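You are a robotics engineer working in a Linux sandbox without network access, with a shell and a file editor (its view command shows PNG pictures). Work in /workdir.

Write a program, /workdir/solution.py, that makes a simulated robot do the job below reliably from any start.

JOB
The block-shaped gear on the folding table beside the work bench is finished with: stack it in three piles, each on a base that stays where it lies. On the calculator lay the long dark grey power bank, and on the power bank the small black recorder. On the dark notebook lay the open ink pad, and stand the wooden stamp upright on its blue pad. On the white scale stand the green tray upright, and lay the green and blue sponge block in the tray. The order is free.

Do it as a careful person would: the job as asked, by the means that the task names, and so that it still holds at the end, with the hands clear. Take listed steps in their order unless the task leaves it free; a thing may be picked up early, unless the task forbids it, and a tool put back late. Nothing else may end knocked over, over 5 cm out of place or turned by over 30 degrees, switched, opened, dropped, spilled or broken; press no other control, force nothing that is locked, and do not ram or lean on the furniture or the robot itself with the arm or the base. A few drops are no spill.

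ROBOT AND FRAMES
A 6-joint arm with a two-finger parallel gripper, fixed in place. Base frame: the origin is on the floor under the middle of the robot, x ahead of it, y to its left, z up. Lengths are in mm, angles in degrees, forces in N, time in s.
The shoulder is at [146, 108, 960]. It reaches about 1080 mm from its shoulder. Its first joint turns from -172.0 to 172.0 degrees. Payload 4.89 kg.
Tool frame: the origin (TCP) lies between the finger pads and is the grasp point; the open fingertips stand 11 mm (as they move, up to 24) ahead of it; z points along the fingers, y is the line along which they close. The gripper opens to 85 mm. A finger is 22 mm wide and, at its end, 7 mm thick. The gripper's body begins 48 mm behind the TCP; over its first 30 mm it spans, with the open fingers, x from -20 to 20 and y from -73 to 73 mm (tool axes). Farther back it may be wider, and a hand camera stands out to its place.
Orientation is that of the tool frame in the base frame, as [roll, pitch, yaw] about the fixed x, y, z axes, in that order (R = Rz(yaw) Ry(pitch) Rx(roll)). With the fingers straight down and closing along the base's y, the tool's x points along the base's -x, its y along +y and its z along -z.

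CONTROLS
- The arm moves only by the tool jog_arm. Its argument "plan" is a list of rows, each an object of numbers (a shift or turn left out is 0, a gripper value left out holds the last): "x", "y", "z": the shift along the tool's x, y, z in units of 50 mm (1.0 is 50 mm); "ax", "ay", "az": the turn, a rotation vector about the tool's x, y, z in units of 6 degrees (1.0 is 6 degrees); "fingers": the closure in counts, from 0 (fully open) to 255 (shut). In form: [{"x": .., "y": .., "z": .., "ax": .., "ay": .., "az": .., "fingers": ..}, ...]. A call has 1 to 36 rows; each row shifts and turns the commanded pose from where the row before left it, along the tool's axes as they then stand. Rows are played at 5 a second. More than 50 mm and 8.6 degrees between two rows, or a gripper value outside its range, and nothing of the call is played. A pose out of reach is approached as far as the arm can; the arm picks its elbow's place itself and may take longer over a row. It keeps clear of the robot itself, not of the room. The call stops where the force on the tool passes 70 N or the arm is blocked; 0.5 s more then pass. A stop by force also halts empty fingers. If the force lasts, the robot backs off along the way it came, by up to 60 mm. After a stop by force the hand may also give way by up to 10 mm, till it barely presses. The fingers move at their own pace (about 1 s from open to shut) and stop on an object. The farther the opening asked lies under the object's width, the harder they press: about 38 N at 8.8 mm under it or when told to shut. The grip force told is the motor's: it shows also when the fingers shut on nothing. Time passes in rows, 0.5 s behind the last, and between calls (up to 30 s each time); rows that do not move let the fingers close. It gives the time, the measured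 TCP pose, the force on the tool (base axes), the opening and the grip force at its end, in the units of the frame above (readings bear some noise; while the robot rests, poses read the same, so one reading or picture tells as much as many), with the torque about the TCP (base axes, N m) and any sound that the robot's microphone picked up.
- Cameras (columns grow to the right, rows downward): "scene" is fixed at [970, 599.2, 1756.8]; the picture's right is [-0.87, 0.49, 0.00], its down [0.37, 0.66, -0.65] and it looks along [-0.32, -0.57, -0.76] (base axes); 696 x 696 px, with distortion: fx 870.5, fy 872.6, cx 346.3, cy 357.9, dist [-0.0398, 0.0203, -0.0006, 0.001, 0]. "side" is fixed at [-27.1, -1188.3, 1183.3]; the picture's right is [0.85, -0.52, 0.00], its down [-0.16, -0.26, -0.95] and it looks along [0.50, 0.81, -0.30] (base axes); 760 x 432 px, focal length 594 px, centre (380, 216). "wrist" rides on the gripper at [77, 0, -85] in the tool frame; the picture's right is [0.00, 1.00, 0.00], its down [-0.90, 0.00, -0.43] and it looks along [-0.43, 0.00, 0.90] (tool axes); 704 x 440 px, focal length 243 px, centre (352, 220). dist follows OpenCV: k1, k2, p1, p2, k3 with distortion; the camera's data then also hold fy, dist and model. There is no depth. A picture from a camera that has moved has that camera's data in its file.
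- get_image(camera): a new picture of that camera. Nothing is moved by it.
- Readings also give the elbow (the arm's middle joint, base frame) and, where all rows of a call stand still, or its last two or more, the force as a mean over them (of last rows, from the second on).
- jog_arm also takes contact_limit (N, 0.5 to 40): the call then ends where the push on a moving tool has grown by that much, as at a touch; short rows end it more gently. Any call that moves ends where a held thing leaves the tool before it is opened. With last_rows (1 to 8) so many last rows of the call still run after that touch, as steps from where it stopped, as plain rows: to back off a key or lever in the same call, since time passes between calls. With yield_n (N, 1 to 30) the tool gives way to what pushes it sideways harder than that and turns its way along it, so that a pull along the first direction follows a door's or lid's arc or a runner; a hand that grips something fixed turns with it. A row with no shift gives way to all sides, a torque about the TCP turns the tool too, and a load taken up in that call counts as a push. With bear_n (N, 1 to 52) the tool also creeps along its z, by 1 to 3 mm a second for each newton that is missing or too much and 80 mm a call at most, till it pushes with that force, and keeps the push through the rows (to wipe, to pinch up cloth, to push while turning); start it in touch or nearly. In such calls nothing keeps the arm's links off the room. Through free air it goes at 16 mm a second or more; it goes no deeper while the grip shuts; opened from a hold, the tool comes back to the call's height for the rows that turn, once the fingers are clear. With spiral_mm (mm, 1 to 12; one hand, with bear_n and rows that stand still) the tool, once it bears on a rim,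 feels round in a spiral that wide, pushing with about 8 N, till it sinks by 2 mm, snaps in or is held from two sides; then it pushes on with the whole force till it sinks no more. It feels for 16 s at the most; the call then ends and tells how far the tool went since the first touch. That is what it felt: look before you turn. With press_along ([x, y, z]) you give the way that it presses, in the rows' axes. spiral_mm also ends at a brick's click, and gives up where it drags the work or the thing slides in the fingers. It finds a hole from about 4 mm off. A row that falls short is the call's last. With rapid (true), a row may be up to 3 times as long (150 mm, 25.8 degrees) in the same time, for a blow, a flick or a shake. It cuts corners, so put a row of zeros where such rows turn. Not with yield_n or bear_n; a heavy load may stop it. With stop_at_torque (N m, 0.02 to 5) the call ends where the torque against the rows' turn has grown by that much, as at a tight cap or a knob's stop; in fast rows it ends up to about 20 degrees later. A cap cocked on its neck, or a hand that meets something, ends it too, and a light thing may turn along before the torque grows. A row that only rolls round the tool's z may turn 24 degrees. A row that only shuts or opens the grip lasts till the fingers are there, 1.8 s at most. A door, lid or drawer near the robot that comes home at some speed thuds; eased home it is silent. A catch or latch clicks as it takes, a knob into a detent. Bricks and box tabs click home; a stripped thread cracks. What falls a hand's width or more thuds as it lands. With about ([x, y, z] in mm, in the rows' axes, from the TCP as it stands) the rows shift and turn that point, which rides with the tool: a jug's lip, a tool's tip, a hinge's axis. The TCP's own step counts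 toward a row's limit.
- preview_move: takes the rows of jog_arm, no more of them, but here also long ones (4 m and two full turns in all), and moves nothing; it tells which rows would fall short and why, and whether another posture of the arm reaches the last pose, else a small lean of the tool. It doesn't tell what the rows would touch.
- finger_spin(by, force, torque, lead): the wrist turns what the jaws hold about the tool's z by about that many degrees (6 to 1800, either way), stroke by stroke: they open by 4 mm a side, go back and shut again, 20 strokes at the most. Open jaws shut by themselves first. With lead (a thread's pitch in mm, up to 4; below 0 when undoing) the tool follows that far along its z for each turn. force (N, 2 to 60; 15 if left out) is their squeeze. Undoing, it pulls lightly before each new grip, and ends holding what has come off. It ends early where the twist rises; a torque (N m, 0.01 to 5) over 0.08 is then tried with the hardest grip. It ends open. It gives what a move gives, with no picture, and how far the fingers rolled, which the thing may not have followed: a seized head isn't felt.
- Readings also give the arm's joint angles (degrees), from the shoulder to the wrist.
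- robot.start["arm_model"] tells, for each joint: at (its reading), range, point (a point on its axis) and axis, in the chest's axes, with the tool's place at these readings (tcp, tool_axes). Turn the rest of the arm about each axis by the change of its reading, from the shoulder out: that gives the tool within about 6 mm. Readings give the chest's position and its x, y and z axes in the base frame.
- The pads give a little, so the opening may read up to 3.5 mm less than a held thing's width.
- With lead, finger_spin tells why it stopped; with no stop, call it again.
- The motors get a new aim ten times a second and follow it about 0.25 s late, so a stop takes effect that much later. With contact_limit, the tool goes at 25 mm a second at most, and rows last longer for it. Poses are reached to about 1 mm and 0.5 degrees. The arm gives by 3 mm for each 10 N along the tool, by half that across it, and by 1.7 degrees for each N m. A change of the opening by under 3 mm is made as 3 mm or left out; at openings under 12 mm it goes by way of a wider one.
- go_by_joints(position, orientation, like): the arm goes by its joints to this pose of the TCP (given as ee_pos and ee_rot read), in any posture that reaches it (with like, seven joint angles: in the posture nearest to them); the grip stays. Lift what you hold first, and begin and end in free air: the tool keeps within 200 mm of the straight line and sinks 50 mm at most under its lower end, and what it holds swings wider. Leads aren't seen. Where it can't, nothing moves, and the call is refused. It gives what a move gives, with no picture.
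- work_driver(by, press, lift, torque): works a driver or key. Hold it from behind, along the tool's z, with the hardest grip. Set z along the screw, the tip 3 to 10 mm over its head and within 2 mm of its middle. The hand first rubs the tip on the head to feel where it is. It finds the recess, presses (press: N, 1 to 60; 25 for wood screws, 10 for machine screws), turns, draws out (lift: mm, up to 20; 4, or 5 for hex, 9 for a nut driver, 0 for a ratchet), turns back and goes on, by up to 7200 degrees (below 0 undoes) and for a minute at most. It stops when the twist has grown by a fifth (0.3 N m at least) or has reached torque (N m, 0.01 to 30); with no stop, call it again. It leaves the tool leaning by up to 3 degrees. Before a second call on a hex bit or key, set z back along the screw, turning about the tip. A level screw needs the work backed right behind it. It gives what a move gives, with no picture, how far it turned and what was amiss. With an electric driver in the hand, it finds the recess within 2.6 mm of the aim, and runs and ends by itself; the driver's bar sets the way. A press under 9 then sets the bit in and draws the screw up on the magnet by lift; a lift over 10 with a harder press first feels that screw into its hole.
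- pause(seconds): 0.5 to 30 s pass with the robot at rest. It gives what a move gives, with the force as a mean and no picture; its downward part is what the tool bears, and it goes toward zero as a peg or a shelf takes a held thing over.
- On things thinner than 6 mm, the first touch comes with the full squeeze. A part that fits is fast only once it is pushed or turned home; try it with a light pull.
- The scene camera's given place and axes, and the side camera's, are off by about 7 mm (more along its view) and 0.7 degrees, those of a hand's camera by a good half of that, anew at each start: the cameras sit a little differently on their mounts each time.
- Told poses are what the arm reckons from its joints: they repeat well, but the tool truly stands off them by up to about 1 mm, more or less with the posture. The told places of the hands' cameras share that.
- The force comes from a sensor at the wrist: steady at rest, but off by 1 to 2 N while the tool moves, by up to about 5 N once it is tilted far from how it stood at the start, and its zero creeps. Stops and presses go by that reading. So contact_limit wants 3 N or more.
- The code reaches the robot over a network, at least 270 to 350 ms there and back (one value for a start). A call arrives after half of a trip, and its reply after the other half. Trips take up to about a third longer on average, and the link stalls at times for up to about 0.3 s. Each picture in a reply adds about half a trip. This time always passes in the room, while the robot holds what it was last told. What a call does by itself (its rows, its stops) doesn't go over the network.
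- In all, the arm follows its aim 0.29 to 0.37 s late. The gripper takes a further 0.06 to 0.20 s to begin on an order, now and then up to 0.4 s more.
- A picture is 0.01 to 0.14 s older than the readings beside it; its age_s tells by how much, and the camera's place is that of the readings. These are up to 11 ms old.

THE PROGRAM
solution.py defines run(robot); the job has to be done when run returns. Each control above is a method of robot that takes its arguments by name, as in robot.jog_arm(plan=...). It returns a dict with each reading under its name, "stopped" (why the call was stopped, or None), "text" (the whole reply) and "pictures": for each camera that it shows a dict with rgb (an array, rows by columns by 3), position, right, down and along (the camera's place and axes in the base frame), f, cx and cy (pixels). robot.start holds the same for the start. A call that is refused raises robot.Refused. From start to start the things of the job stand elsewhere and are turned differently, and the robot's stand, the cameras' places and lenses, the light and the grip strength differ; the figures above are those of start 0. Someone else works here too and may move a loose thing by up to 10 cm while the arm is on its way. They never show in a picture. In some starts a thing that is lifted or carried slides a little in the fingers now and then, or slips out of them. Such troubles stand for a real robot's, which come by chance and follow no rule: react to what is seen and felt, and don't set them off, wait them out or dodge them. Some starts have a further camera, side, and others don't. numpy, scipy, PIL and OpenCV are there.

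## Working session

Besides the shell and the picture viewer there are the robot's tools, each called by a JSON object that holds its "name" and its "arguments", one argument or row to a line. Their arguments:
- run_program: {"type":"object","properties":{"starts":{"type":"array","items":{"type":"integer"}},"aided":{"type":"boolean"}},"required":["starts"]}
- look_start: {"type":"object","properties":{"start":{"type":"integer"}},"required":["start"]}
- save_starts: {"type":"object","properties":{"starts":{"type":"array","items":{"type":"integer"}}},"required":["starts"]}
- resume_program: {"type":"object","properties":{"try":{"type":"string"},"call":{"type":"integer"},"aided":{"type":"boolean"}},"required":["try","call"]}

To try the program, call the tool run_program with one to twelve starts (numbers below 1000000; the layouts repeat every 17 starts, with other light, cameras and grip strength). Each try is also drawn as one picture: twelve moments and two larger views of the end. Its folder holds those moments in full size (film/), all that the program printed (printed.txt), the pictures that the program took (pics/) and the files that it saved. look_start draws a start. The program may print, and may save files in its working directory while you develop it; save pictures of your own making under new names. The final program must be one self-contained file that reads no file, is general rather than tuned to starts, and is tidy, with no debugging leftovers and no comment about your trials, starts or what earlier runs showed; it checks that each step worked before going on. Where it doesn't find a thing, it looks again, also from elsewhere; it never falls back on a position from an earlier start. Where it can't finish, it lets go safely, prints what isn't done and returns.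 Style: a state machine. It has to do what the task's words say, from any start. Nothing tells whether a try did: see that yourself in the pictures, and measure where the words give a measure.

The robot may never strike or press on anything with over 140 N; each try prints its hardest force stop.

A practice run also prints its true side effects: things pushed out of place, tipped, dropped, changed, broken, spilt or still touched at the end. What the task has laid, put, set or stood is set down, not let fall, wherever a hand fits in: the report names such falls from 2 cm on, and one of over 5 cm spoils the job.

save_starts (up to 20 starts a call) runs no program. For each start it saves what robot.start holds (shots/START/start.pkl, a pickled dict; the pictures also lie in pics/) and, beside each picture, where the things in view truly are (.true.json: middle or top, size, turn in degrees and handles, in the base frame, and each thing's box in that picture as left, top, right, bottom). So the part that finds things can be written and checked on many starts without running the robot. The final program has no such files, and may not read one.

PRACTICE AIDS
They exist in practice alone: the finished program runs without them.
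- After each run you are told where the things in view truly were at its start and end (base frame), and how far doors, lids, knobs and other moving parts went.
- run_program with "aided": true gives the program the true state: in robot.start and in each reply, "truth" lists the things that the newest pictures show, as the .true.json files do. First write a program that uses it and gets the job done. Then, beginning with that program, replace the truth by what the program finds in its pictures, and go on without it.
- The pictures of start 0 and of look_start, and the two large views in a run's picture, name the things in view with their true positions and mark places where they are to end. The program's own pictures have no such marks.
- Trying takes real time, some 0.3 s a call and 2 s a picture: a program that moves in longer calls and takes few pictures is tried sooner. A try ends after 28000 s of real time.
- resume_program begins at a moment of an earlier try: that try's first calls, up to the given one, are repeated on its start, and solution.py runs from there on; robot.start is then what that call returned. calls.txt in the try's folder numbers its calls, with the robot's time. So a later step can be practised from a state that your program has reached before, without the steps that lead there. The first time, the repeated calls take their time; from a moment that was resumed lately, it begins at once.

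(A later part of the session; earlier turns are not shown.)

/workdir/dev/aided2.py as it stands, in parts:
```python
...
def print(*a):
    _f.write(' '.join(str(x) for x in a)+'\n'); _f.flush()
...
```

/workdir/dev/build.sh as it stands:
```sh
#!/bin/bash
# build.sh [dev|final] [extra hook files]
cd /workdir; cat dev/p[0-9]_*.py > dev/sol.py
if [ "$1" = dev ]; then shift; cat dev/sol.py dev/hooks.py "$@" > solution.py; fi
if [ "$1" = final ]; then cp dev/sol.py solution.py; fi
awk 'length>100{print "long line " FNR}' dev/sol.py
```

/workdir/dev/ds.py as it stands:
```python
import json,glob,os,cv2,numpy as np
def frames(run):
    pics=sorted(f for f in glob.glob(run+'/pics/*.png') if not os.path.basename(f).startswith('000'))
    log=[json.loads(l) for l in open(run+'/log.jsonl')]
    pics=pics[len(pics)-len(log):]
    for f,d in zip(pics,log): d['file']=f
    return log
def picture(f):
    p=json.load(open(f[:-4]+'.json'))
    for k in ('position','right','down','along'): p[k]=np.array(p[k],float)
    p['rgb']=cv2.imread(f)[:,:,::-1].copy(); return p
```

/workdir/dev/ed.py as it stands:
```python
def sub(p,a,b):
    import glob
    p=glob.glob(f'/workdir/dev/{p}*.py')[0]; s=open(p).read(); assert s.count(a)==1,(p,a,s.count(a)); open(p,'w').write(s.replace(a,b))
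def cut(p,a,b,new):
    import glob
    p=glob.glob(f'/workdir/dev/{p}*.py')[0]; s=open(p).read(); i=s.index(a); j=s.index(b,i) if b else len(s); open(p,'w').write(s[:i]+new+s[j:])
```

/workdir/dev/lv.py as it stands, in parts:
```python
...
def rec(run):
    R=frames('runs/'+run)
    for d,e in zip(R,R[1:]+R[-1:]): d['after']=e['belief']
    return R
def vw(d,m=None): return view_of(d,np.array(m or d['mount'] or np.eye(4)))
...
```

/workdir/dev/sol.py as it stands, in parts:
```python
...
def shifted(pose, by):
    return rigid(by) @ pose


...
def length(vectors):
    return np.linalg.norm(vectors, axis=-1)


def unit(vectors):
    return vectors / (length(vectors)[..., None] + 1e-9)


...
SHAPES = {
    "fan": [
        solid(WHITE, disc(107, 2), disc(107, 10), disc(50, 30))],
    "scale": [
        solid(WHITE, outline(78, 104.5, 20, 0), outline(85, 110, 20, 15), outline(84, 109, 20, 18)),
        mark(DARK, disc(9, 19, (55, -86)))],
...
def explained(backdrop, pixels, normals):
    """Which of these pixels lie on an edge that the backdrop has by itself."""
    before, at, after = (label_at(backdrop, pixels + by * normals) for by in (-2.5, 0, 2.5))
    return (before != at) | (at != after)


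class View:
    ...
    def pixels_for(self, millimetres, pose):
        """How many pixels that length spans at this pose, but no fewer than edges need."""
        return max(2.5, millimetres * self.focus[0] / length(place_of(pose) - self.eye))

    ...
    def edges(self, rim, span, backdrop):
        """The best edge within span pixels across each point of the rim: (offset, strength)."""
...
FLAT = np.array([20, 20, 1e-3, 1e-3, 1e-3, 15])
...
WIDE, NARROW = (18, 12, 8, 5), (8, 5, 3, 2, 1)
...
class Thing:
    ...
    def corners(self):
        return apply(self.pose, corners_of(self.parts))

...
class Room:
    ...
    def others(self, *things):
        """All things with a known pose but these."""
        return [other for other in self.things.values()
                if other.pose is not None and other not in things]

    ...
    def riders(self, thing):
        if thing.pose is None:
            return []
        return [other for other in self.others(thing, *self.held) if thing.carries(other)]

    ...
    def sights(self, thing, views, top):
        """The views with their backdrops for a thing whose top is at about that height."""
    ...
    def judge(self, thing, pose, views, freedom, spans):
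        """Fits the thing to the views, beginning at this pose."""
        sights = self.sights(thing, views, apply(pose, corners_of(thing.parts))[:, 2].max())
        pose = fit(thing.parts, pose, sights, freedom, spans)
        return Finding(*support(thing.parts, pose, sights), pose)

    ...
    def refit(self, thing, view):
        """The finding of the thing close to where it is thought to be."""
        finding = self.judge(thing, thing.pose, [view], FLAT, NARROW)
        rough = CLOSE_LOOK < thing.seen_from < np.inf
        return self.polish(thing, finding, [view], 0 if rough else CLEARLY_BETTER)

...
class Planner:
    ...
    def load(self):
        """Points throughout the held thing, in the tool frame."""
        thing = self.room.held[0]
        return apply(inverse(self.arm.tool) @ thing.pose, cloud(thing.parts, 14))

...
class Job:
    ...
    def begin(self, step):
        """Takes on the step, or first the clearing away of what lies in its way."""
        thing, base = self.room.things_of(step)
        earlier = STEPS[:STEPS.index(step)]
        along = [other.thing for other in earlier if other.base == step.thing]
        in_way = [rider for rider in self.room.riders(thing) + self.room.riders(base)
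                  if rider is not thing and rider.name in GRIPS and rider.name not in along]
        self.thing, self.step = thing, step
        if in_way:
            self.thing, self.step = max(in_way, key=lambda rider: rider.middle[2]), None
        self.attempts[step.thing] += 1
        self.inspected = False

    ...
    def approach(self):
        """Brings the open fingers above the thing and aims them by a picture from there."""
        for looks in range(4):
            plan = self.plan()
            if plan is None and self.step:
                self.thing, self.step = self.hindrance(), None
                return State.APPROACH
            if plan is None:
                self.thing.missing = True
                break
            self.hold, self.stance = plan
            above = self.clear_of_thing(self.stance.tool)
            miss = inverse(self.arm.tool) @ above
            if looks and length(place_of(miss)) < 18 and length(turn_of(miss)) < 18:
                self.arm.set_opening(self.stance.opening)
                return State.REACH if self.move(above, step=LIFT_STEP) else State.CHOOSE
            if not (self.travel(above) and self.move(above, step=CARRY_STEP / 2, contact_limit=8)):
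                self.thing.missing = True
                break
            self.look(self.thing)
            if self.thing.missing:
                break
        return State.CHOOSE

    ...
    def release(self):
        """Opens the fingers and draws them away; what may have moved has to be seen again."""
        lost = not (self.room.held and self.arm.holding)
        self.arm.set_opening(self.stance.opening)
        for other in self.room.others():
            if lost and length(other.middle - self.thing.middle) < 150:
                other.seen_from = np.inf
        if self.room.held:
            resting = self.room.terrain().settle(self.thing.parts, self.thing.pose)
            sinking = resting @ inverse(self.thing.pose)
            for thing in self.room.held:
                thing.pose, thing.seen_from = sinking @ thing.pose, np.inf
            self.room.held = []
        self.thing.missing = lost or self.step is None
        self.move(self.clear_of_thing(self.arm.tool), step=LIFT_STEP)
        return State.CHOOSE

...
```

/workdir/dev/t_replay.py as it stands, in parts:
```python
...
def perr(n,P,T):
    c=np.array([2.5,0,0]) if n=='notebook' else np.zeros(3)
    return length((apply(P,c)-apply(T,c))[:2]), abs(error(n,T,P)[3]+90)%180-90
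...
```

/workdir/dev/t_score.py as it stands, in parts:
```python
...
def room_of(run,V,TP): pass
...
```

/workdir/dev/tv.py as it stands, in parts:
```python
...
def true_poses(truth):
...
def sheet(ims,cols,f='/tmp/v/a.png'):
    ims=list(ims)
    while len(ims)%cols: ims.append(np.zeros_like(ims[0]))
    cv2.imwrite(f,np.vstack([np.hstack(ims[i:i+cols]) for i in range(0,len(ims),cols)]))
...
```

View /workdir/runs/019_start1000/film.png

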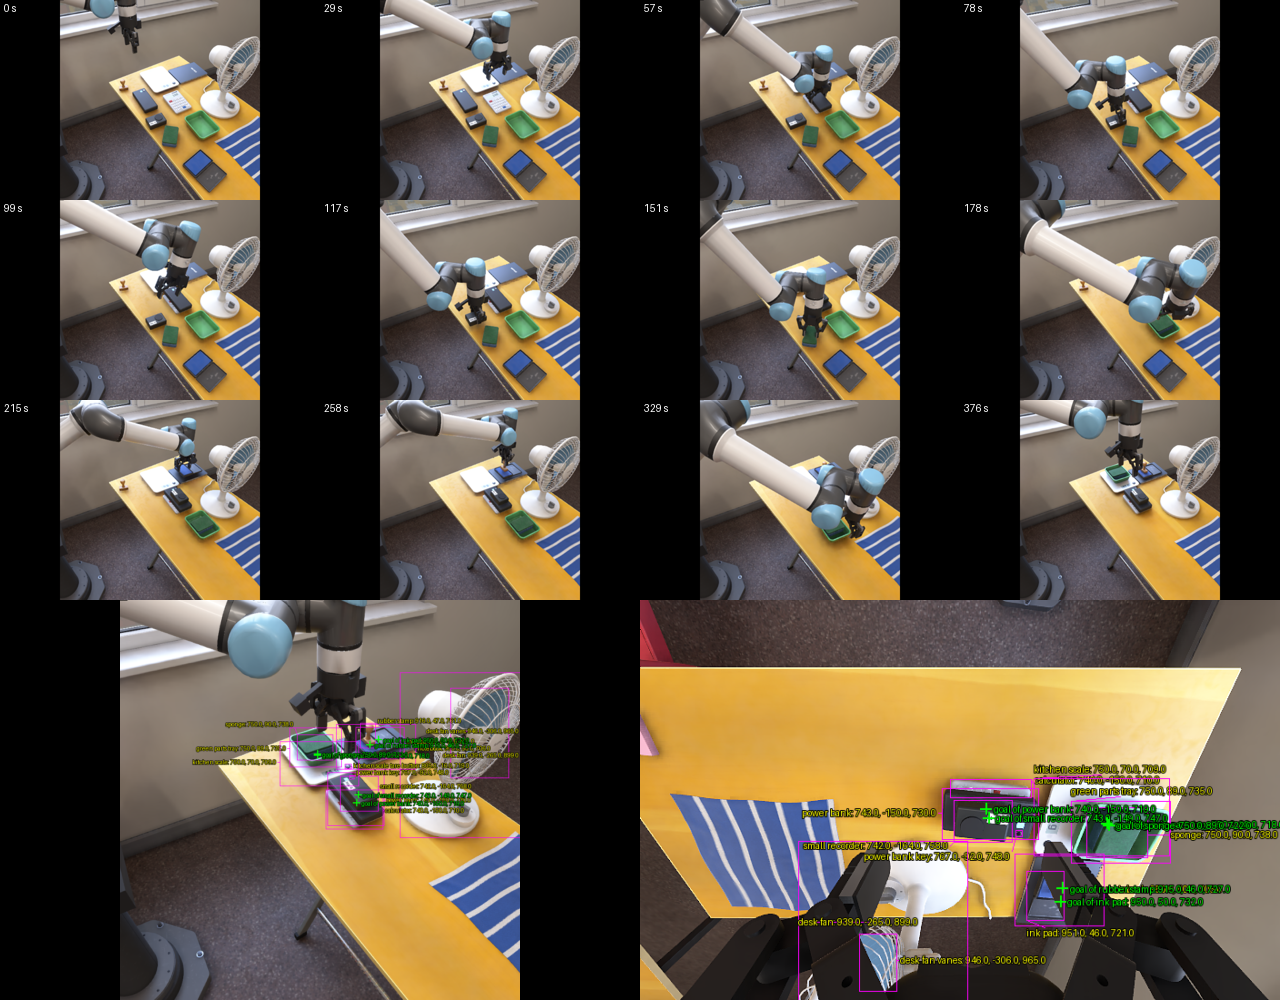

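```bash
cd /workdir/dev; python - <<'E'
from ed import *
sub('p7','''        self.attempts[step.thing] += 1
''','''        if self.attempts[step.thing]:
            print(f"The {step.thing} is not yet in its place on the {step.base}; trying again.")
        self.attempts[step.thing] += 1
''')
sub('p7','''contact_limit=8)):
                self.thing.missing = True
''','''contact_limit=8)):
                print(f"The hand was stopped on its way to the {self.thing.name}.")
                self.thing.missing = True
''')
sub('p7','''        lost = not (self.room.held and self.arm.holding)
''','''        lost = not (self.room.held and self.arm.holding)
        if lost:
            mishap = "slipped from" if self.room.held else "was missed by"
            print(f"The {self.thing.name} {mishap} the fingers.")
''')
E
cd ..; bash dev/build.sh dev
```

```text
(no output)
```

{"name": "run_program", "arguments": {
  "starts": [1000,1009],
  "aided": true
}}

```text
start 1000: the program ran to its end; ended at 294 s after 130 calls; force stops 0; side effects: none; picture: runs/020_start1000/film.png
truly, at the start (base frame, mm): power bank middle [590.0, -60.0, 714.0], turned 0.0 degrees; calculator middle [740.0, -150.0, 710.0], turned 0.0 degrees; small recorder middle [574.0, -220.0, 715.0], turned -92.0 degrees; ink pad middle [628.0, -532.0, 708.0], turned -169.0 degrees; notebook middle [950.0, 50.0, 706.0], turned -90.0 degrees; rubber stamp middle [529.0, 97.0, 734.0], turned 166.0 degrees; ink pad top [621.0, -496.0, 714.0], turned -169.0 degrees; green parts tray middle [750.0, -350.0, 717.0], turned -90.0 degrees; kitchen scale pan top [750.0, 88.0, 718.0], turned 0.0 degrees; sponge middle [589.0, -331.0, 716.0]; pass tray top [750.0, -350.0, 704.0],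 turned -90.0 degrees; power bank key middle [615.0, -1.0, 728.0], slid to -0.0 (shut 0.0, open 2.0); kitchen scale middle [750.0, 70.0, 709.0], turned 0.0 degrees; kitchen scale tare button middle [805.0, -16.0, 719.0], slid to -0.0 (shut 0.0, open 2.0)
truly, at the end (base frame, mm): power bank middle [742.0, -149.0, 730.0], turned 0.0 degrees; calculator middle [740.0, -150.0, 710.0], turned 0.0 degrees; small recorder middle [742.0, -164.0, 758.0], turned -180.0 degrees; ink pad middle [952.0, 45.0, 721.0], turned -90.0 degrees; notebook middle [950.0, 50.0, 706.0], turned -90.0 degrees; rubber stamp middle [916.0, 41.0, 761.0], turned 86.0 degrees; ink pad top [916.0, 45.0, 727.0], turned -90.0 degrees; green parts tray middle [752.0, 89.0, 735.0], turned -90.0 degrees; kitchen scale pan top [750.0, 88.0, 718.0], turned 0.0 degrees; sponge middle [752.0, 88.0, 738.0]; pass tray top [752.0, 89.0, 722.0], turned -90.0 degrees; power bank key middle [767.0, -91.0, 748.0], slid to -0.0 (shut 0.0, open 2.0); desk fan vanes middle [946.0, -306.0, 965.0], turned to -0.0 degrees (shut 0.0, open 180.0); desk fan middle [939.0, -265.0, 899.0], turned 10.0 degrees; kitchen scale tare button middle [805.0, -16.0, 719.0], slid to -0.0 (shut 0.0, open 2.0); kitchen scale middle [750.0, 70.0, 709.0], turned 0.0 degrees
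truly, parts that move: power bank key slides from 0 (shut) to 2 (open) mm: -0 at the start, -0 to -0 on the way, -0 at the end; kitchen scale tare button slides from 0 (shut) to 2 (open) mm: -0 at the start, -0 to -0 on the way, -0 at the end; desk fan vanes turns from 0 (shut) to 180 (open) degrees: -0 at the start, -0 to -0 on the way, -0 at the end; desk fan speed dial turns from 0 (shut) to 120 (open) degrees: 0 at the start, 0 to 0 on the way, 0 at the end
All three piles are stacked.
END {'power bank': 1, 'recorder': 1, 'sponge': 1, 'ink pad': 1, 'stamp': 1, 'tray': 1} {} [130, 37]

start 1009: the program ran to its end; ended at 371 s after 148 calls; force stops 0; side effects: none; picture: runs/020_start1009/film.png
truly, at the start (base frame, mm): power bank middle [574.0, -20.0, 714.0], turned 19.0 degrees; calculator middle [740.0, -100.0, 710.0], turned 0.0 degrees; small recorder middle [605.0, -204.0, 715.0], turned -64.0 degrees; ink pad middle [675.0, -517.0, 708.0], turned -20.0 degrees; notebook middle [950.0, 100.0, 706.0], turned -90.0 degrees; rubber stamp middle [565.0, 202.0, 734.0], turned 59.0 degrees; ink pad top [663.0, -551.0, 714.0], turned -20.0 degrees; green parts tray middle [750.0, -300.0, 717.0], turned -90.0 degrees; kitchen scale pan top [750.0, 138.0, 718.0], turned 0.0 degrees; sponge middle [625.0, -353.0, 716.0]; pass tray top [750.0, -300.0, 704.0], turned -90.0 degrees; power bank key middle [579.0, 44.0, 728.0], slid to -0.0 (shut 0.0, open 2.0)
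truly, at the end (base frame, mm): power bank middle [741.0, -102.0, 730.0], turned 0.0 degrees; calculator middle [740.0, -100.0, 710.0], turned 0.0 degrees; small recorder middle [740.0, -115.0, 758.0], turned -180.0 degrees; ink pad middle [952.0, 96.0, 721.0], turned -90.0 degrees; notebook middle [950.0, 100.0, 706.0], turned -90.0 degrees; rubber stamp middle [916.0, 97.0, 761.0], turned 92.0 degrees; ink pad top [916.0, 96.0, 727.0], turned -90.0 degrees; green parts tray middle [752.0, 137.0, 735.0], turned -90.0 degrees; kitchen scale pan top [750.0, 138.0, 718.0], turned 0.0 degrees; sponge middle [752.0, 138.0, 738.0]; pass tray top [752.0, 137.0, 722.0], turned -90.0 degrees; power bank key middle [766.0, -44.0, 748.0], slid to -0.0 (shut 0.0, open 2.0); desk fan vanes middle [946.0, -256.0, 965.0], turned to -0.0 degrees (shut 0.0, open 180.0); desk fan middle [939.0, -215.0, 899.0], turned 10.0 degrees; kitchen scale tare button middle [805.0, 34.0, 719.0], slid to -0.0 (shut 0.0, open 2.0); desk fan speed dial middle [951.0, -284.0, 747.0], turned to 0.0 degrees (shut 0.0, open 120.0)
truly, parts that move: power bank key slides from 0 (shut) to 2 (open) mm: -0 at the start, -0 to -0 on the way, -0 at the end; desk fan vanes turns from 0 (shut) to 180 (open) degrees: -0 at the start, -0 to -0 on the way, -0 at the end; desk fan speed dial turns from 0 (shut) to 120 (open) degrees: 0 at the start, 0 to 0 on the way, 0 at the end; kitchen scale tare button slides from 0 (shut) to 2 (open) mm: -0 at the start, -0 to -0 on the way, -0 at the end
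All three piles are stacked.
END {'power bank': 1, 'recorder': 1, 'sponge': 1, 'ink pad': 1, 'stamp': 1, 'tray': 1} {} [148, 45]
```

```bash
cd /workdir; dev/ev2.sh runs/020_start1000 runs/020_start1009; ls runs/019_start1000/pics | head -8; ls runs/019_start1000/pics | wc -l; grep get_image runs/019_start1000/calls.txt | awk '{printf "%d:%s@%s ", NR,$1,$2}'; echo; cat dev/m.py; python - <<'E'
import json,glob
for f in sorted(glob.glob('/workdir/runs/019_start1000/pics/*wrist.json')):
    d=json.load(open(f)); print(f.split('/')[-1][:3],[round(x) for x in d['position']],end='; ')
E
```

```text
== runs/020_start1000
== runs/020_start1009
  p26 ink pad True 2 0.45 at [952, 97, 712.0] tilt 0 err [-0.6, 0.8, -0.5] yaw 0.1 tt 0
  p27 ink pad True 3 0.43 at [952, 97, 712.0] tilt 0 err [-0.6, 0.7, -0.5] yaw -0.1 tt 0
  p29 notebook True 2 0.48 at [928, 95, 700.0] tilt 0 err [-22.3, -5, -0.0] yaw 0.1 tt 0
  p30 notebook True 3 0.46 at [950, 100, 700.0] tilt 0 err [0.2, 0.2, -0.0] yaw 0.2 tt 0
  p32 ink pad True 2 0.66 at [951, 97, 712.0] tilt 0 err [-0.9, 1.2, -0.5] yaw 0.5 tt 0
000_scene.json
000_scene.png
000_side.json
000_side.png
000_wrist.json
000_wrist.png
003_wrist.json
003_wrist.png
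102
1:2@5.4 2:4@9.5 3:6@12.5 4:8@29.1 5:11@39.4 6:14@44.5 7:18@51.4 8:24@64.4 9:27@76.0 10:31@82.4 11:39@94.0 12:41@99.0 13:44@107.2 14:48@113.4 15:52@121.1 16:59@132.6 17:61@135.6 18:64@141.7 19:68@147.8 20:72@157.4 21:74@160.6 22:81@178.5 23:83@185.4 24:86@196.1 25:89@200.1 26:93@212.2 27:95@215.5 28:101@225.7 29:103@229.3 30:106@236.6 31:110@243.7 32:114@254.8 33:116@257.9 34:122@269.7 35:125@277.0 36:129@284.6 37:138@299.7 38:140@305.6 39:142@308.1 40:144@314.3 41:146@321.1 42:149@331.3 43:153@338.8 44:157@348.2 45:159@351.3 46:166@364.5 47:168@368.6 48:170@371.7 
import sys,cv2,numpy as np
out=sys.argv[1]; cols=int(sys.argv[2]); sc=float(sys.argv[3]); ims=[cv2.imread(f) for f in sys.argv[4:]]
h=max(i.shape[0] for i in ims); w=max(i.shape[1] for i in ims)
L=[]
for i,f in zip(ims,sys.argv[4:]):
    c=np.zeros((h,w,3),np.uint8); c[:i.shape[0],:i.shape[1]]=i
    c=cv2.resize(c,None,fx=sc,fy=sc,interpolation=cv2.INTER_AREA if sc<1 else cv2.INTER_CUBIC)
    cv2.putText(c,'/'.join(f.split('/')[-3::2]),(4,14),0,.45,(0,255,255),1); L.append(c)
while len(L)%cols: L.append(np.zeros_like(L[0]))
cv2.imwrite(out,np.vstack([np.hstack(L[i:i+cols]) for i in range(0,len(L),cols)]))
000 [498, 32, 1077]; 003 [583, -535, 1084]; 005 [561, -217, 1085]; 008 [539, 16, 1084]; 011 [744, -197, 951]; 015 [592, 17, 840]; 019 [589, 16, 804]; 024 [742, -78, 856]; 032 [783, -128, 965]; 036 [500, -216, 844]; 041 [498, -217, 810]; 051 [528, -220, 950]; 054 [644, -169, 971]; 058 [498, -217, 844]; 063 [497, -217, 811]; 068 [740, -92, 871]; 077 [680, -118, 985]; 079 [745, -364, 959]; 083 [654, -254, 823]; 087 [650, -254, 794]; 092 [628, -287, 863]; 095 [650, -351, 843]; 104 [743, -364, 960]; 106 [886, 73, 933]; 110 [546, -512, 828]; 113 [546, -513, 807]; 118 [784, 8, 849]; 121 [914, -32, 838]; 127 [879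, 17, 947]; 130 [519, 48, 969]; 133 [511, 23, 889]; 138 [512, 21, 848]; 142 [730, 38, 890]; 145 [839, 45, 890]; 151 [845, 17, 988]; 155 [673, -442, 861]; 159 [675, -433, 821]; 169 [588, -318, 952]; 172 [719, -291, 981]; 174 [719, -297, 982]; 176 [635, -395, 977]; 178 [608, -288, 914]; 182 [623, -428, 861]; 186 [622, -419, 820]; 191 [575, -59, 865]; 193 [674, 5, 864]; 200 [706, 75, 972]; 203 [744, -199, 965]; 205 [739, 44, 971]; 
```

```bash
cd /workdir; mkdir -p /tmp/v; P=runs/019_start1000/pics; python dev/m.py /tmp/v/m1.png 3 0.62 $P/041_wrist.png $P/051_wrist.png $P/063_wrist.png $P/159_wrist.png $P/169_wrist.png $P/178_wrist.png; sed -n '31,39p;129,138p' runs/019_start1000/calls.txt | tr '\n' ';'; echo; grep -n "picture 24" -A42 runs/020_start1009/out.txt | grep -v jog | cut -c1-150
```

```text
31 82.4 s get_image;32 84.2 s jog_arm;33 86.5 s jog_arm;34 88.0 s jog_arm;35 89.2 s jog_arm;36 91.0 s jog_arm;37 92.3 s jog_arm;38 93.7 s jog_arm;39 94.0 s get_image;129 284.6 s get_image;130 286.8 s jog_arm;131 289.2 s jog_arm;132 291.1 s jog_arm;133 292.9 s jog_arm;134 294.3 s jog_arm;135 295.9 s jog_arm;136 297.4 s jog_arm;137 299.4 s jog_arm;138 299.7 s get_image;
163:    #81 picture 24
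164-      held ink pad at [951.0, 97.0, 732.0] tilt 0 err [-0.5, 0.9, 2.5] yaw 0.4 truetilt 1
165-         notebook 0.22/0.54 0.31/0.55 MISSING at [950.0, 100.0, 700.0] tilt 0 err [-0.1, 0.5, 0.0] yaw 0.2 truetilt 0 from 235
166-SET_DOWN ink pad None cpu 40
168-RELEASE ink pad None cpu 40
171-LOCATE ink pad None cpu 40
174-    CHANGE ink pad [951.0, 96.0, 738.0] -> [952.0, 96.0, 721.0] 0
175-    #87 picture 25
176-       find ink pad True 1 0.46  at [951.0, 97.0, 712.0] tilt 0 err [-0.8, 0.9, -0.5] yaw -0.0 truetilt 0
178-    #89 picture 26
179-       * ink pad 0.42/1.00 0.42/1.00  at [952.0, 97.0, 712.0] tilt 0 err [-0.3, 0.7, -0.5] yaw 0.3 truetilt 0 from 264
180-       find ink pad True 2 0.45  at [952.0, 97.0, 712.0] tilt 0 err [-0.6, 0.8, -0.5] yaw 0.1 truetilt 0
182-    #91 picture 27
183-       * ink pad 0.40/1.00 0.40/1.00  at [952.0, 97.0, 712.0] tilt 0 err [-0.5, 0.6, -0.5] yaw -0.4 truetilt 0 from 215
184-       find ink pad True 3 0.43  at [952.0, 97.0, 712.0] tilt 0 err [-0.6, 0.7, -0.5] yaw -0.1 truetilt 0
185-LOCATE notebook None cpu 53
187-    #93 picture 28
188-         ink pad 0.45/1.00 0.47/1.00  at [952.0, 97.0, 712.0] tilt 0 err [-0.6, 0.7, -0.5] yaw -0.1 truetilt 0 from 215
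189-       find notebook True 1 0.40  at [951.0, 100.0, 700.0] tilt 0 err [0.9, -0.0, -0.0] yaw 0.2 truetilt 0
191-    #95 picture 29
192-       * notebook 0.50/0.95 0.56/0.53  at [950.0, 101.0, 700.0] tilt 0 err [0.1, 1.1, -0.0] yaw 0.2 truetilt 0 from 263
193-         ink pad 0.60/1.00 0.62/1.00  at [952.0, 97.0, 712.0] tilt 0 err [-0.6, 0.7, -0.5] yaw -0.1 truetilt 0 from 215
194-       find notebook True 2 0.48  at [928.0, 95.0, 700.0] tilt 0 err [-22.3, -5.0, -0.0] yaw 0.1 truetilt 0
196-    #97 picture 30
197-       * notebook 0.45/0.65 0.53/0.61  at [927.0, 96.0, 700.0] tilt 0 err [-22.7, -4.0, -0.0] yaw -0.1 truetilt 0 from 215
198-         ink pad 0.16/1.00 0.24/1.00 MISSING at [926.0, 99.0, 712.0] tilt 0 err [-25.6, 3.4, -0.5] yaw -0.2 truetilt 0 from inf
199-       find notebook True 3 0.46  at [950.0, 100.0, 700.0] tilt 0 err [0.2, 0.2, -0.0] yaw 0.2 truetilt 0
200-LOCATE ink pad None cpu 62
202-    #99 picture 31
203-         notebook 0.45/1.00 0.45/1.00  at [950.0, 100.0, 700.0] tilt 0 err [0.2, 0.2, -0.0] yaw 0.2 truetilt 0 from 213
204-       find ink pad True 1 0.71  at [951.0, 97.0, 712.0] tilt 0 err [-1.1, 1.1, -0.5] yaw 0.3 truetilt 0
```

View /tmp/v/m1.png

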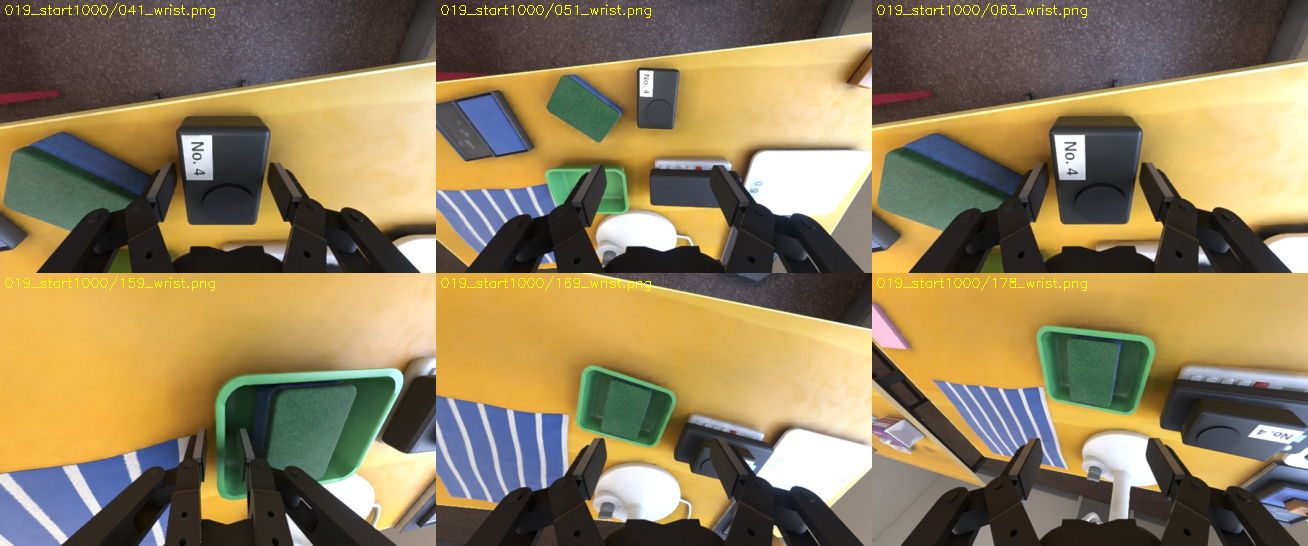

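```bash
cd /workdir; sed -n 148,167p runs/020_start1009/out.txt | cut -c1-150; cat dev/lv.py | head -30; python dev/lv.py 020_start1009 22 24 26 29 2>&1 | tail -5
```

```text
       taking ink pad ([-0.0, -35.5, 21.6], [662.0, -550.0, 721.6, -19.9, 0.0, 0.0], 85)
    #72 jog 1   [662.5, -549.3, 743.2] [-179.6, 0.2, 159.8] F [0.4, 0.3, 0.8] w 85.1 0.0 t 170.3  
REACH ink pad notebook cpu 34
    #73 jog 7 {'contact_limit': 6}  [662.3, -550.2, 720.9] [179.9, -0.3, 160.1] F [0.4, 0.1, 0.6] w 85.1 0.0 t 172.8  
    #74 picture 22
       * ink pad 0.52/0.92 0.54/0.92  at [674.0, -516.0, 700.0] tilt 0 err [-1.0, 0.4, 0.5] yaw 0.0 truetilt 0 from 121
GRIP ink pad notebook cpu 38
    #75 jog 1  69 [662.4, -550.6, 723.6] [179.4, -0.1, 160.2] F [0.3, 0.7, 5.0] w 72.5 26.7 t 178.5  
CARRY ink pad notebook cpu 38
    #76 jog 3   [661.9, -550.0, 740.5] [179.9, -0.3, 160.1] F [0.6, 0.1, -1.5] w 72.5 26.2 t 180.8  
    #77 jog 36   [772.6, 107.9, 764.2] [179.9, -0.2, 102.5] F [-0.2, 0.0, -0.3] w 72.5 25.7 t 189.0  
    #78 jog 1   [795.7, 109.0, 763.6] [179.8, -0.1, 100.8] F [-0.3, 0.1, -0.5] w 72.5 25.7 t 190.2  
    #79 picture 23
      held ink pad at [831.0, 116.0, 742.0] tilt 0 err [-1.6, 0.6, 2.6] yaw -0.2 truetilt 0
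    #80 jog 6   [915.3, 96.7, 753.7] [-179.9, 0.1, 90.4] F [0.4, 0.1, -0.8] w 72.5 26.2 t 193.4  
    #81 picture 24
      held ink pad at [951.0, 97.0, 732.0] tilt 0 err [-0.5, 0.9, 2.5] yaw 0.4 truetilt 1
         notebook 0.22/0.54 0.31/0.55 MISSING at [950.0, 100.0, 700.0] tilt 0 err [-0.1, 0.5, 0.0] yaw 0.2 truetilt 0 from 235
SET_DOWN ink pad None cpu 40
    #82 jog 21 {'contact_limit': 4}  [916.2, 96.8, 737.2] [179.7, 0.1, 90.4] F [0.4, 0.2, 1.6] w 72.5 25.7 t 198.1 stopped in row 13: the force on the
"""lv.py RUN pic[:thing] ... -> /tmp/v/a.png: pictures with beliefs (red) and truth (magenta)"""
from tv import *
def rec(run):
    R=frames('runs/'+run)
    for d,e in zip(R,R[1:]+R[-1:]): d['after']=e['belief']
    return R
def vw(d,m=None): return view_of(d,np.array(m or d['mount'] or np.eye(4)))
if __name__=='__main__':
    R=rec(sys.argv[1]); ims=[]
    for a in sys.argv[2:]:
        k,*n=a.split(':'); d=R[int(k)-1]; v=vw(d,R[-1]['mount']); TP=true_poses(d['truth'])
        if n:
            n=[x for x in SHAPES if x.startswith(n[0])][0]; P=([np.array(d['after'][n][0])] if n in d['after'] else [])+([TP[n][0]] if n in TP else [])
            im=crop(v,SHAPES[n],P,440); im=np.pad(im,((0,0),(0,264 if any(':' not in x for x in sys.argv[2:]) else 0),(0,0)))
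        else:
            im=big(v,1)
            for n,(P,m,_) in d['after'].items(): draw(im,v,SHAPES[n],np.array(P),(255,255,0) if m else (0,0,255))
        cv2.putText(im,a,(5,18),0,.6,(255,255,255),2); ims.append(im)
    sheet(ims,min(len(ims),2 if ims[0].shape[1]>500 else 3))
```

View /tmp/v/a.png

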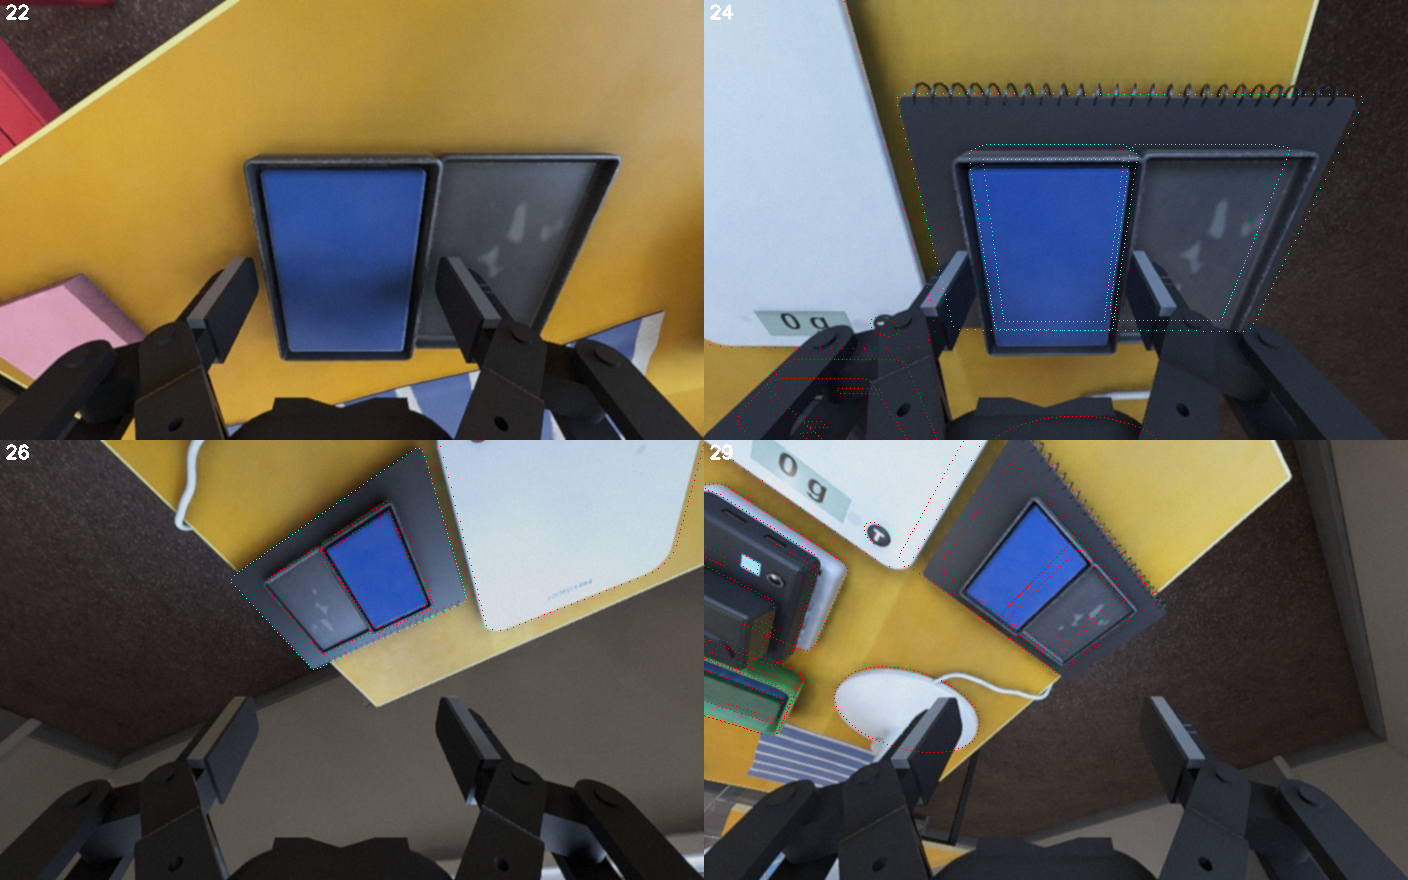

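```bash
cd /workdir/dev; cat tv.py | head -60; cat t_case.py
```

```text
import sys,pickle; sys.path.insert(0,'/workdir/dev')
from ds import *
import sol
from sol import *
NAMES={'calculator':'calculator','notebook':'notebook','power bank':'power bank','recorder':'small recorder','ink pad':'ink pad','stamp':'rubber stamp','tray':'green parts tray','sponge':'sponge','scale':'kitchen scale pan_top'}
RUNS=['004_start0']+['005_start%d'%i for i in range(1,7)]
def tool_of(d):
    T=np.eye(4); T[:3,:3]=Rotation.from_euler('xyz',d['rot'],degrees=True).as_matrix(); T[:3,3]=d['pos']; return T
def view_of(d,m=np.eye(4)):
    p=picture(d['file']); v=View(p,m,tool_of(d),d['width']); v.rgb=p['rgb']; v.tool=tool_of(d); return v
def true_poses(truth):
    T={t['name']+('_top' if 'top' in t else ''):t for t in truth}; out={}
    for n,k in NAMES.items():
        if k not in T: continue
        t=T[k]
        if n=='scale': P=rigid([*t['top'][:2],700],[0,0,t['yaw']])@rigid([0,-18,0]); tilt=0
        elif n=='sponge':
            c=np.array(t['corners'])[:,:2]; e=max([c[1]-c[0],c[2]-c[1]],key=np.linalg.norm)
            P=rigid([*t['centre'][:2],t['centre'][2]-16],[0,0,np.degrees(np.arctan2(e[1],e[0]))-90]); tilt=0 if t['top_z']-t['centre'][2]<18 else 9
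        else:
            P=rigid([*t['centre'][:2],t['foot_top_z'][0] if t['tilt']==0 else t['centre'][2]-t['size'][2]/2],[0,0,t['yaw']]); tilt=t['tilt']
        out[n]=(P,tilt)
    return out
def rimpix(v,parts,pose): return v.rim(parts,pose,np.zeros_like(v.blank))[0].pixels if 0 else np.vstack([v.project(v.contour(apply(pose,p.points))[1]) for p in parts if p.kind!=HOLLOW])
def draw(im,v,parts,pose,col=(0,0,255),s=1):
    for p in rimpix(v,parts,pose):
        if np.abs(p).max()<3000: cv2.circle(im,tuple(np.round((p+.5)*s-.5).astype(int).tolist()),0 if s<2 else 1,col,-1)
def big(v,s): return cv2.resize(v.rgb[:,:,::-1],None,fx=s,fy=s,interpolation=cv2.INTER_CUBIC)
def crop(v,parts,poses,size=400):
    pix=rimpix(v,parts,poses[0]); c=(pix.min(0)+pix.max(0))/2; h=(pix.max(0)-pix.min(0)).max()/2+14; s=size/2/h
    A=np.array([[s,0,size/2-s*c[0]],[0,s,size/2-s*c[1]]]); im=cv2.warpAffine((255*(v.rgb[:,:,::-1]/255.)**.8).astype(np.uint8),A,(size,size),flags=cv2.INTER_CUBIC)
    for P,col in zip(poses,[(0,0,255),(255,0,255)]):
        for p in rimpix(v,parts,P): cv2.circle(im,tuple(np.clip(np.round(A@[*p,1]),-999,9999).astype(int).tolist()),1,col,-1)
    return im
def sheet(ims,cols,f='/tmp/v/a.png'):
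    ims=list(ims)
    while len(ims)%cols: ims.append(np.zeros_like(ims[0]))
    cv2.imwrite(f,np.vstack([np.hstack(ims[i:i+cols]) for i in range(0,len(ims),cols)]))
def survey_of(run): return [d for d in frames('runs/'+run) if d['tag']=='survey' and d['cam']=='wrist']
def mount_of(run):
    S=survey_of(run); return measure_mount([picture(d['file']) for d in S],tool_of(S[0]))
def held_name(d):
    t=d['tag'].split(' ',1)
    if t[0] in('lifted','held','mid','over','set'): return {v:k for k,v in NAMES.items()}[t[1]]
def error(n,P,Q):
    E=inverse(P)@Q; y=turn_of(E)[2]
    if n in('notebook','tray','sponge','stamp'): y=(y+90)%180-90
    return np.round([*(Q[:3,3]-P[:3,3]),y],1)
"""t_case.py RUN thing first last : replays a near search on these pictures, lists candidates"""
from t_replay import *
os.chdir('/workdir')
run,n,a,b=sys.argv[1:5]; a,b=int(a),int(b); n=[x for x in SHAPES if x.startswith(n)][0]
R=rec(run); d=R[a-1]; r=room_of(d); th=r.things[n]; views=[vw(R[k-1]) for k in range(a,b+1)]; T=true_poses(R[b-1]['truth'])[n][0]
def show(l,P,f=None): print(f'{l:10}',P[:3,3].round(),f'tilt {tilt_of(P):.0f} err {perr(n,P,T)[0]:.0f} yaw {perr(n,P,T)[1]:.0f}',f'-> {merit(f):.2f} {f.pose[:3,3].round()} tilt {tilt_of(f.pose):.0f} err {perr(n,f.pose,T)[0]:.0f} yaw {perr(n,f.pose,T)[1]:.0f}' if f else '')
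print({m:(t.missing,t.pose[:3,3].round().tolist()) for m,t in r.things.items() if t.missing or t in r.riders(th)})
show('true',T,r.judge(th,T,views,FLAT,NARROW))
terrain=r.terrain(th,*r.riders(th))
def at_rest(pose):
    for spans in (WIDE,NARROW):
        f=r.judge(th,terrain.settle(th.parts,pose),views,FLAT,spans); pose=f.pose
    return f
show('prior',th.pose,at_rest(th.pose))
for i,g in enumerate(r.candidates(th,views,True)):
    for P in g[:6]: show(f'group {i}',P,at_rest(P))
f=r.search(th,views,True); show('search',f.pose,f)
ims=[]
for v in views:
    im=big(v,1); draw(im,v,th.parts,f.pose,(0,0,255)); draw(im,v,th.parts,T,(255,0,255)); ims.append(im)
sheet(ims,2)
```

```bash
cd /workdir/dev; cat t_replay.py | head -30; cat > t_rim.py <<'E'
"""t_rim.py RUN thing pic... : rim points coloured by their support, beside the backdrop"""
from t_replay import *
os.chdir('/workdir')
run,n=sys.argv[1:3]; n=[x for x in SHAPES if x.startswith(n)][0]; R=rec(run); ims=[]
pal=np.array([(0,200,230),(40,40,40),(255,255,255),(0,200,0),(0,100,0),(255,0,0),(150,100,80),(0,0,255),(60,120,200),(200,0,200)],np.uint8)
for k in map(int,sys.argv[3:]):
    d=R[k-1]; r=room_of(d); th=r.things[n]; v=vw(d)
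    f=r.judge(th,th.pose,[v],FLAT,NARROW); (_,b),=r.sights(th,[v],th.corners[:,2].max())
    rim,share=v.rim(th.parts,f.pose,b); span=v.pixels_for(1.5,f.pose); off,st=v.edges(rim,1.5*span,b)
    faint=rim.alike|explained(b,rim.pixels,rim.normals); s=st*np.exp(-.5*(off/span)**2)
    im=big(v,1); bk=pal[b]
    for p,x,fa in zip(rim.pixels,s,faint):
        for i in (im,bk): cv2.circle(i,tuple(np.rint(p).astype(int).tolist()),1 if fa else 3,(0,int(255*x),int(255*(1-x))),-1)
    print(k,round(f.support,2),round(f.share,2),th.support); ims+=[im,bk]
sheet(ims,2)
E
python t_rim.py 020_start1009 note 24
```

```text
from lv2 import *
import re,collections
def focus_cases(run):
    out=[];k=0
    for l in open(f'/workdir/runs/{run}/out.txt'):
        m=re.search(r'picture (\d+)',l)
        if m: k=int(m[1])
        m=re.match(r'\s+\* ([a-z ]+?) \d',l)
        if m: out.append((k,m[1]))
    return out
def perr(n,P,T):
    c=np.array([2.5,0,0]) if n=='notebook' else np.zeros(3)
    return length((apply(P,c)-apply(T,c))[:2]), abs(error(n,T,P)[3]+90)%180-90
if __name__=='__main__':
    os.chdir('/workdir'); St=collections.defaultdict(list)
    for run in sys.argv[1:]:
        R=rec(run)
        for k,n in focus_cases(run):
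            d=R[k-1]; T=true_poses(d['truth']).get(n)
            if T is None or n not in d['belief']: continue
            r=room_of(d); th=r.things[n]
            if perr(n,th.pose,T[0])[0]>16 or abs(th.pose[2,3]-T[0][2,3])>8: continue
            v=vw(d); r.update(v,th); e,y=perr(n,th.pose,T[0]); f=r.judge(th,th.pose,[v],FLAT,())
            St[n].append((e,abs(y),f.support))
            if e>4 or abs(y)>5 or th.missing: print(run,k,n,round(e,1),round(y,1),f'{f.support:.2f}/{f.share:.2f}',th.missing)
    for n,a in St.items(): a=np.array(a); print(f'{n:11}',len(a),'err',a[:,0].mean().round(1),a[:,0].max().round(1),'yaw',a[:,1].max().round(1),'support',np.percentile(a[:,2],[0,10,50]).round(2))
24 0.26 0.56 1.0
```

View /tmp/v/a.png

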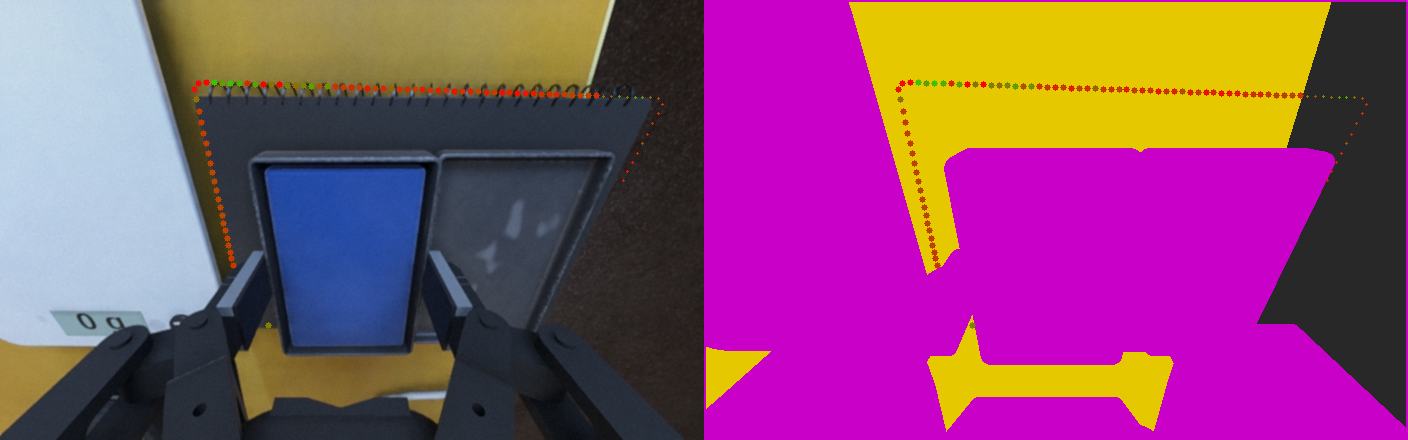

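```bash
cd /workdir/dev; cat lv2.py | head -20; cat > t_miss.py <<'E'
"""t_miss.py OUT RUN... : support of bystanders in place and with a displaced belief"""
from t_replay import *
os.chdir('/workdir'); rng=np.random.default_rng(0); out=[]
for run in sys.argv[2:]:
    R=rec(run)
    for k,d in enumerate(R[4:],5):
        if k%2 and not d['held']: continue
        TP=true_poses(d['truth']); r=room_of(d); v=vw(d)
        for th in r.others(*r.held):
            T=TP.get(th.name)
            if T is None or th.missing or perr(th.name,th.pose,T[0])[0]>10 or abs(th.pose[2,3]-T[0][2,3])>8: continue
            keep=th.pose; a=rng.uniform(0,6.28); m=rng.uniform(30,100)
            for moved in (0,1):
                if moved and r.riders(th): break
                th.pose=shifted(keep,moved*m*np.array([np.cos(a),np.sin(a),0])); s=v.eye-th.middle
                if length(s)>420 or unit(s)[2]<.72: break
                b=r.judge(th,th.pose,[v],FLAT,())
                if b.share<.45: break
                f=r.refit(th,v); out.append((run,k,th.name,moved,len(d['held']),len(r.riders(th)),b.support,f.support,f.share,perr(th.name,f.pose,T[0])[0]))
            th.pose=keep
pickle.dump(out,open(sys.argv[1],'wb'))
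E
cat > t_miss2.py <<'E'
import pickle,sys,numpy as np
for tag in sys.argv[1:]:
    o=sum((pickle.load(open(f'/tmp/miss_{tag}{i}.pkl','rb')) for i in (0,1)),[]); print('==',tag,len(o))
    for n in sorted({x[2] for x in o}):
        a=np.array([x[6:] for x in o if x[2]==n and not x[3]]); b=np.array([x[6:] for x in o if x[2]==n and x[3] and x[9]>12]).reshape(-1,4)
        print(f'{n:11}',len(a),'support',np.percentile(a[:,1],[0,3,10,50]).round(2),'err',np.percentile(a[:,3],[50,90,99]).round(1),'| moved',len(b),np.percentile(b[:,1],[50,80,95]).round(2) if len(b) else '')
    for lo,hi in((0,.6),(.6,.8),(.8,1.1)):
        a=np.array([x[7] for x in o if not x[3] and not x[5] and lo<=x[8]<hi]); b=np.array([x[7] for x in o if x[3] and x[9]>12 and lo<=x[8]<hi])
        print('share',lo,hi,len(a),len(b),[(t,int((a<t).sum()),round(float((b<t).mean()),2)) for t in(.15,.2,.27,.33)])
E
cat > miss.sh <<'E'
cd /workdir/dev; export OMP_NUM_THREADS=1
python t_miss.py /tmp/miss_${1}0.pkl 018_start4{1,2,3,4,5,6} 020_start1000 & python t_miss.py /tmp/miss_${1}1.pkl 018_start{47,48,49,50,51,52} 020_start1009; wait
E
cd ..; bash dev/build.sh; time bash dev/miss.sh a; python dev/t_miss2.py a
```

```text
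"""lv2.py RUN pic:thing ... : backdrop + rim points coloured by edge strength at the TRUE-started fit"""
from lv import *
def room_of(d):
    t=Table.__new__(Table); t.top=700; t.pose=np.array(d['table'][0]); t.half=np.array(d['table'][1]); t.parts=[solid(YELLOW, block(*np.outer(t.half, (-1, 1)), [0]))]
    r=Room(t)
    for n,(P,m,s) in d['belief'].items(): th=r.things[n]; th.pose=np.array(P); th.missing=m; th.seen_from=s
    r.held=[r.things[n] for n in d['held']]; return r
if __name__=='__main__':
    ims=[]
    for a in sys.argv[1:]:
        if ':' not in a: R=rec(a); continue
        k,n=a.split(':'); d=R[int(k)-1]; v=vw(d); n=[x for x in SHAPES if x.startswith(n)][0]; r=room_of(d); th=r.things[n]
        P=th.pose.copy(); T=true_poses(d['truth']).get(n)
        if T: P[:2,3]=T[0][:2,3]
        f=r.judge(th,P,[v],FLAT,(2,1)); S=r.sights(th,[v],apply(P,corners_of(th.parts))[:,2].max())[0]
        rim,sh=v.rim(th.parts,f.pose,S.backdrop); sp=v.pixels_for(1.5,P); o,s=v.edges(rim,1.5*sp,S.backdrop); im=big(v,1); im[S.backdrop==HIDDEN]=im[S.backdrop==HIDDEN]//2+(0,0,60)
        for p,oo,ss,al,nn in zip(rim.pixels,o,s,rim.alike,rim.normals):
            q=ss*np.exp(-.5*(oo/sp)**2); cv2.circle(im,tuple(np.int32(np.rint(p)).tolist()),1 if al else 2,(255*int(al),int(min(255,q*400)),int(max(0,255-q*400))),-1)
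        cv2.putText(im,f'{a} {f.support:.2f} {f.share:.2f}',(5,18),0,.6,(255,255,255),2); ims.append(im)
    sheet(ims,min(2,len(ims)))
== a 637
calculator  2 support [0.63 0.64 0.65 0.72] err [1.  1.2 1.2] | moved 0 
ink pad     70 support [0.42 0.5  0.57 0.69] err [1.2 2.8 3.8] | moved 34 [0.14 0.21 0.29]
notebook    67 support [0.26 0.32 0.37 0.54] err [1.3 2.8 4.5] | moved 9 [0.12 0.15 0.32]
power bank  53 support [0.44 0.46 0.48 0.61] err [1.2 2.3 3.4] | moved 22 [0.08 0.11 0.12]
recorder    37 support [0.62 0.62 0.65 0.73] err [0.8 1.6 2.9] | moved 32 [0.08 0.11 0.28]
scale       71 support [0.48 0.53 0.61 0.74] err [1.1 2.7 4.6] | moved 38 [0.1  0.2  0.28]
sponge      40 support [0.3  0.32 0.36 0.59] err [ 1.   3.8 10.8] | moved 28 [0.12 0.19 0.32]
stamp       33 support [0.36 0.48 0.5  0.59] err [0.9 1.9 3.4] | moved 31 [0.08 0.11 0.22]
tray        55 support [0.51 0.59 0.67 0.75] err [1.  2.  4.2] | moved 14 [0.11 0.16 0.27]
share 0 0.6 53 31 [(0.15, 0, 0.84), (0.2, 0, 0.9), (0.27, 1, 0.97), (0.33, 2, 0.97)]
share 0.6 0.8 71 48 [(0.15, 0, 0.73), (0.2, 0, 0.88), (0.27, 0, 0.96), (0.33, 2, 1.0)]
share 0.8 1.1 185 129 [(0.15, 0, 0.76), (0.2, 0, 0.82), (0.27, 0, 0.91), (0.33, 1, 0.98)]
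real	0m42.200s
user	1m19.570s
sys	0m0.720s
```

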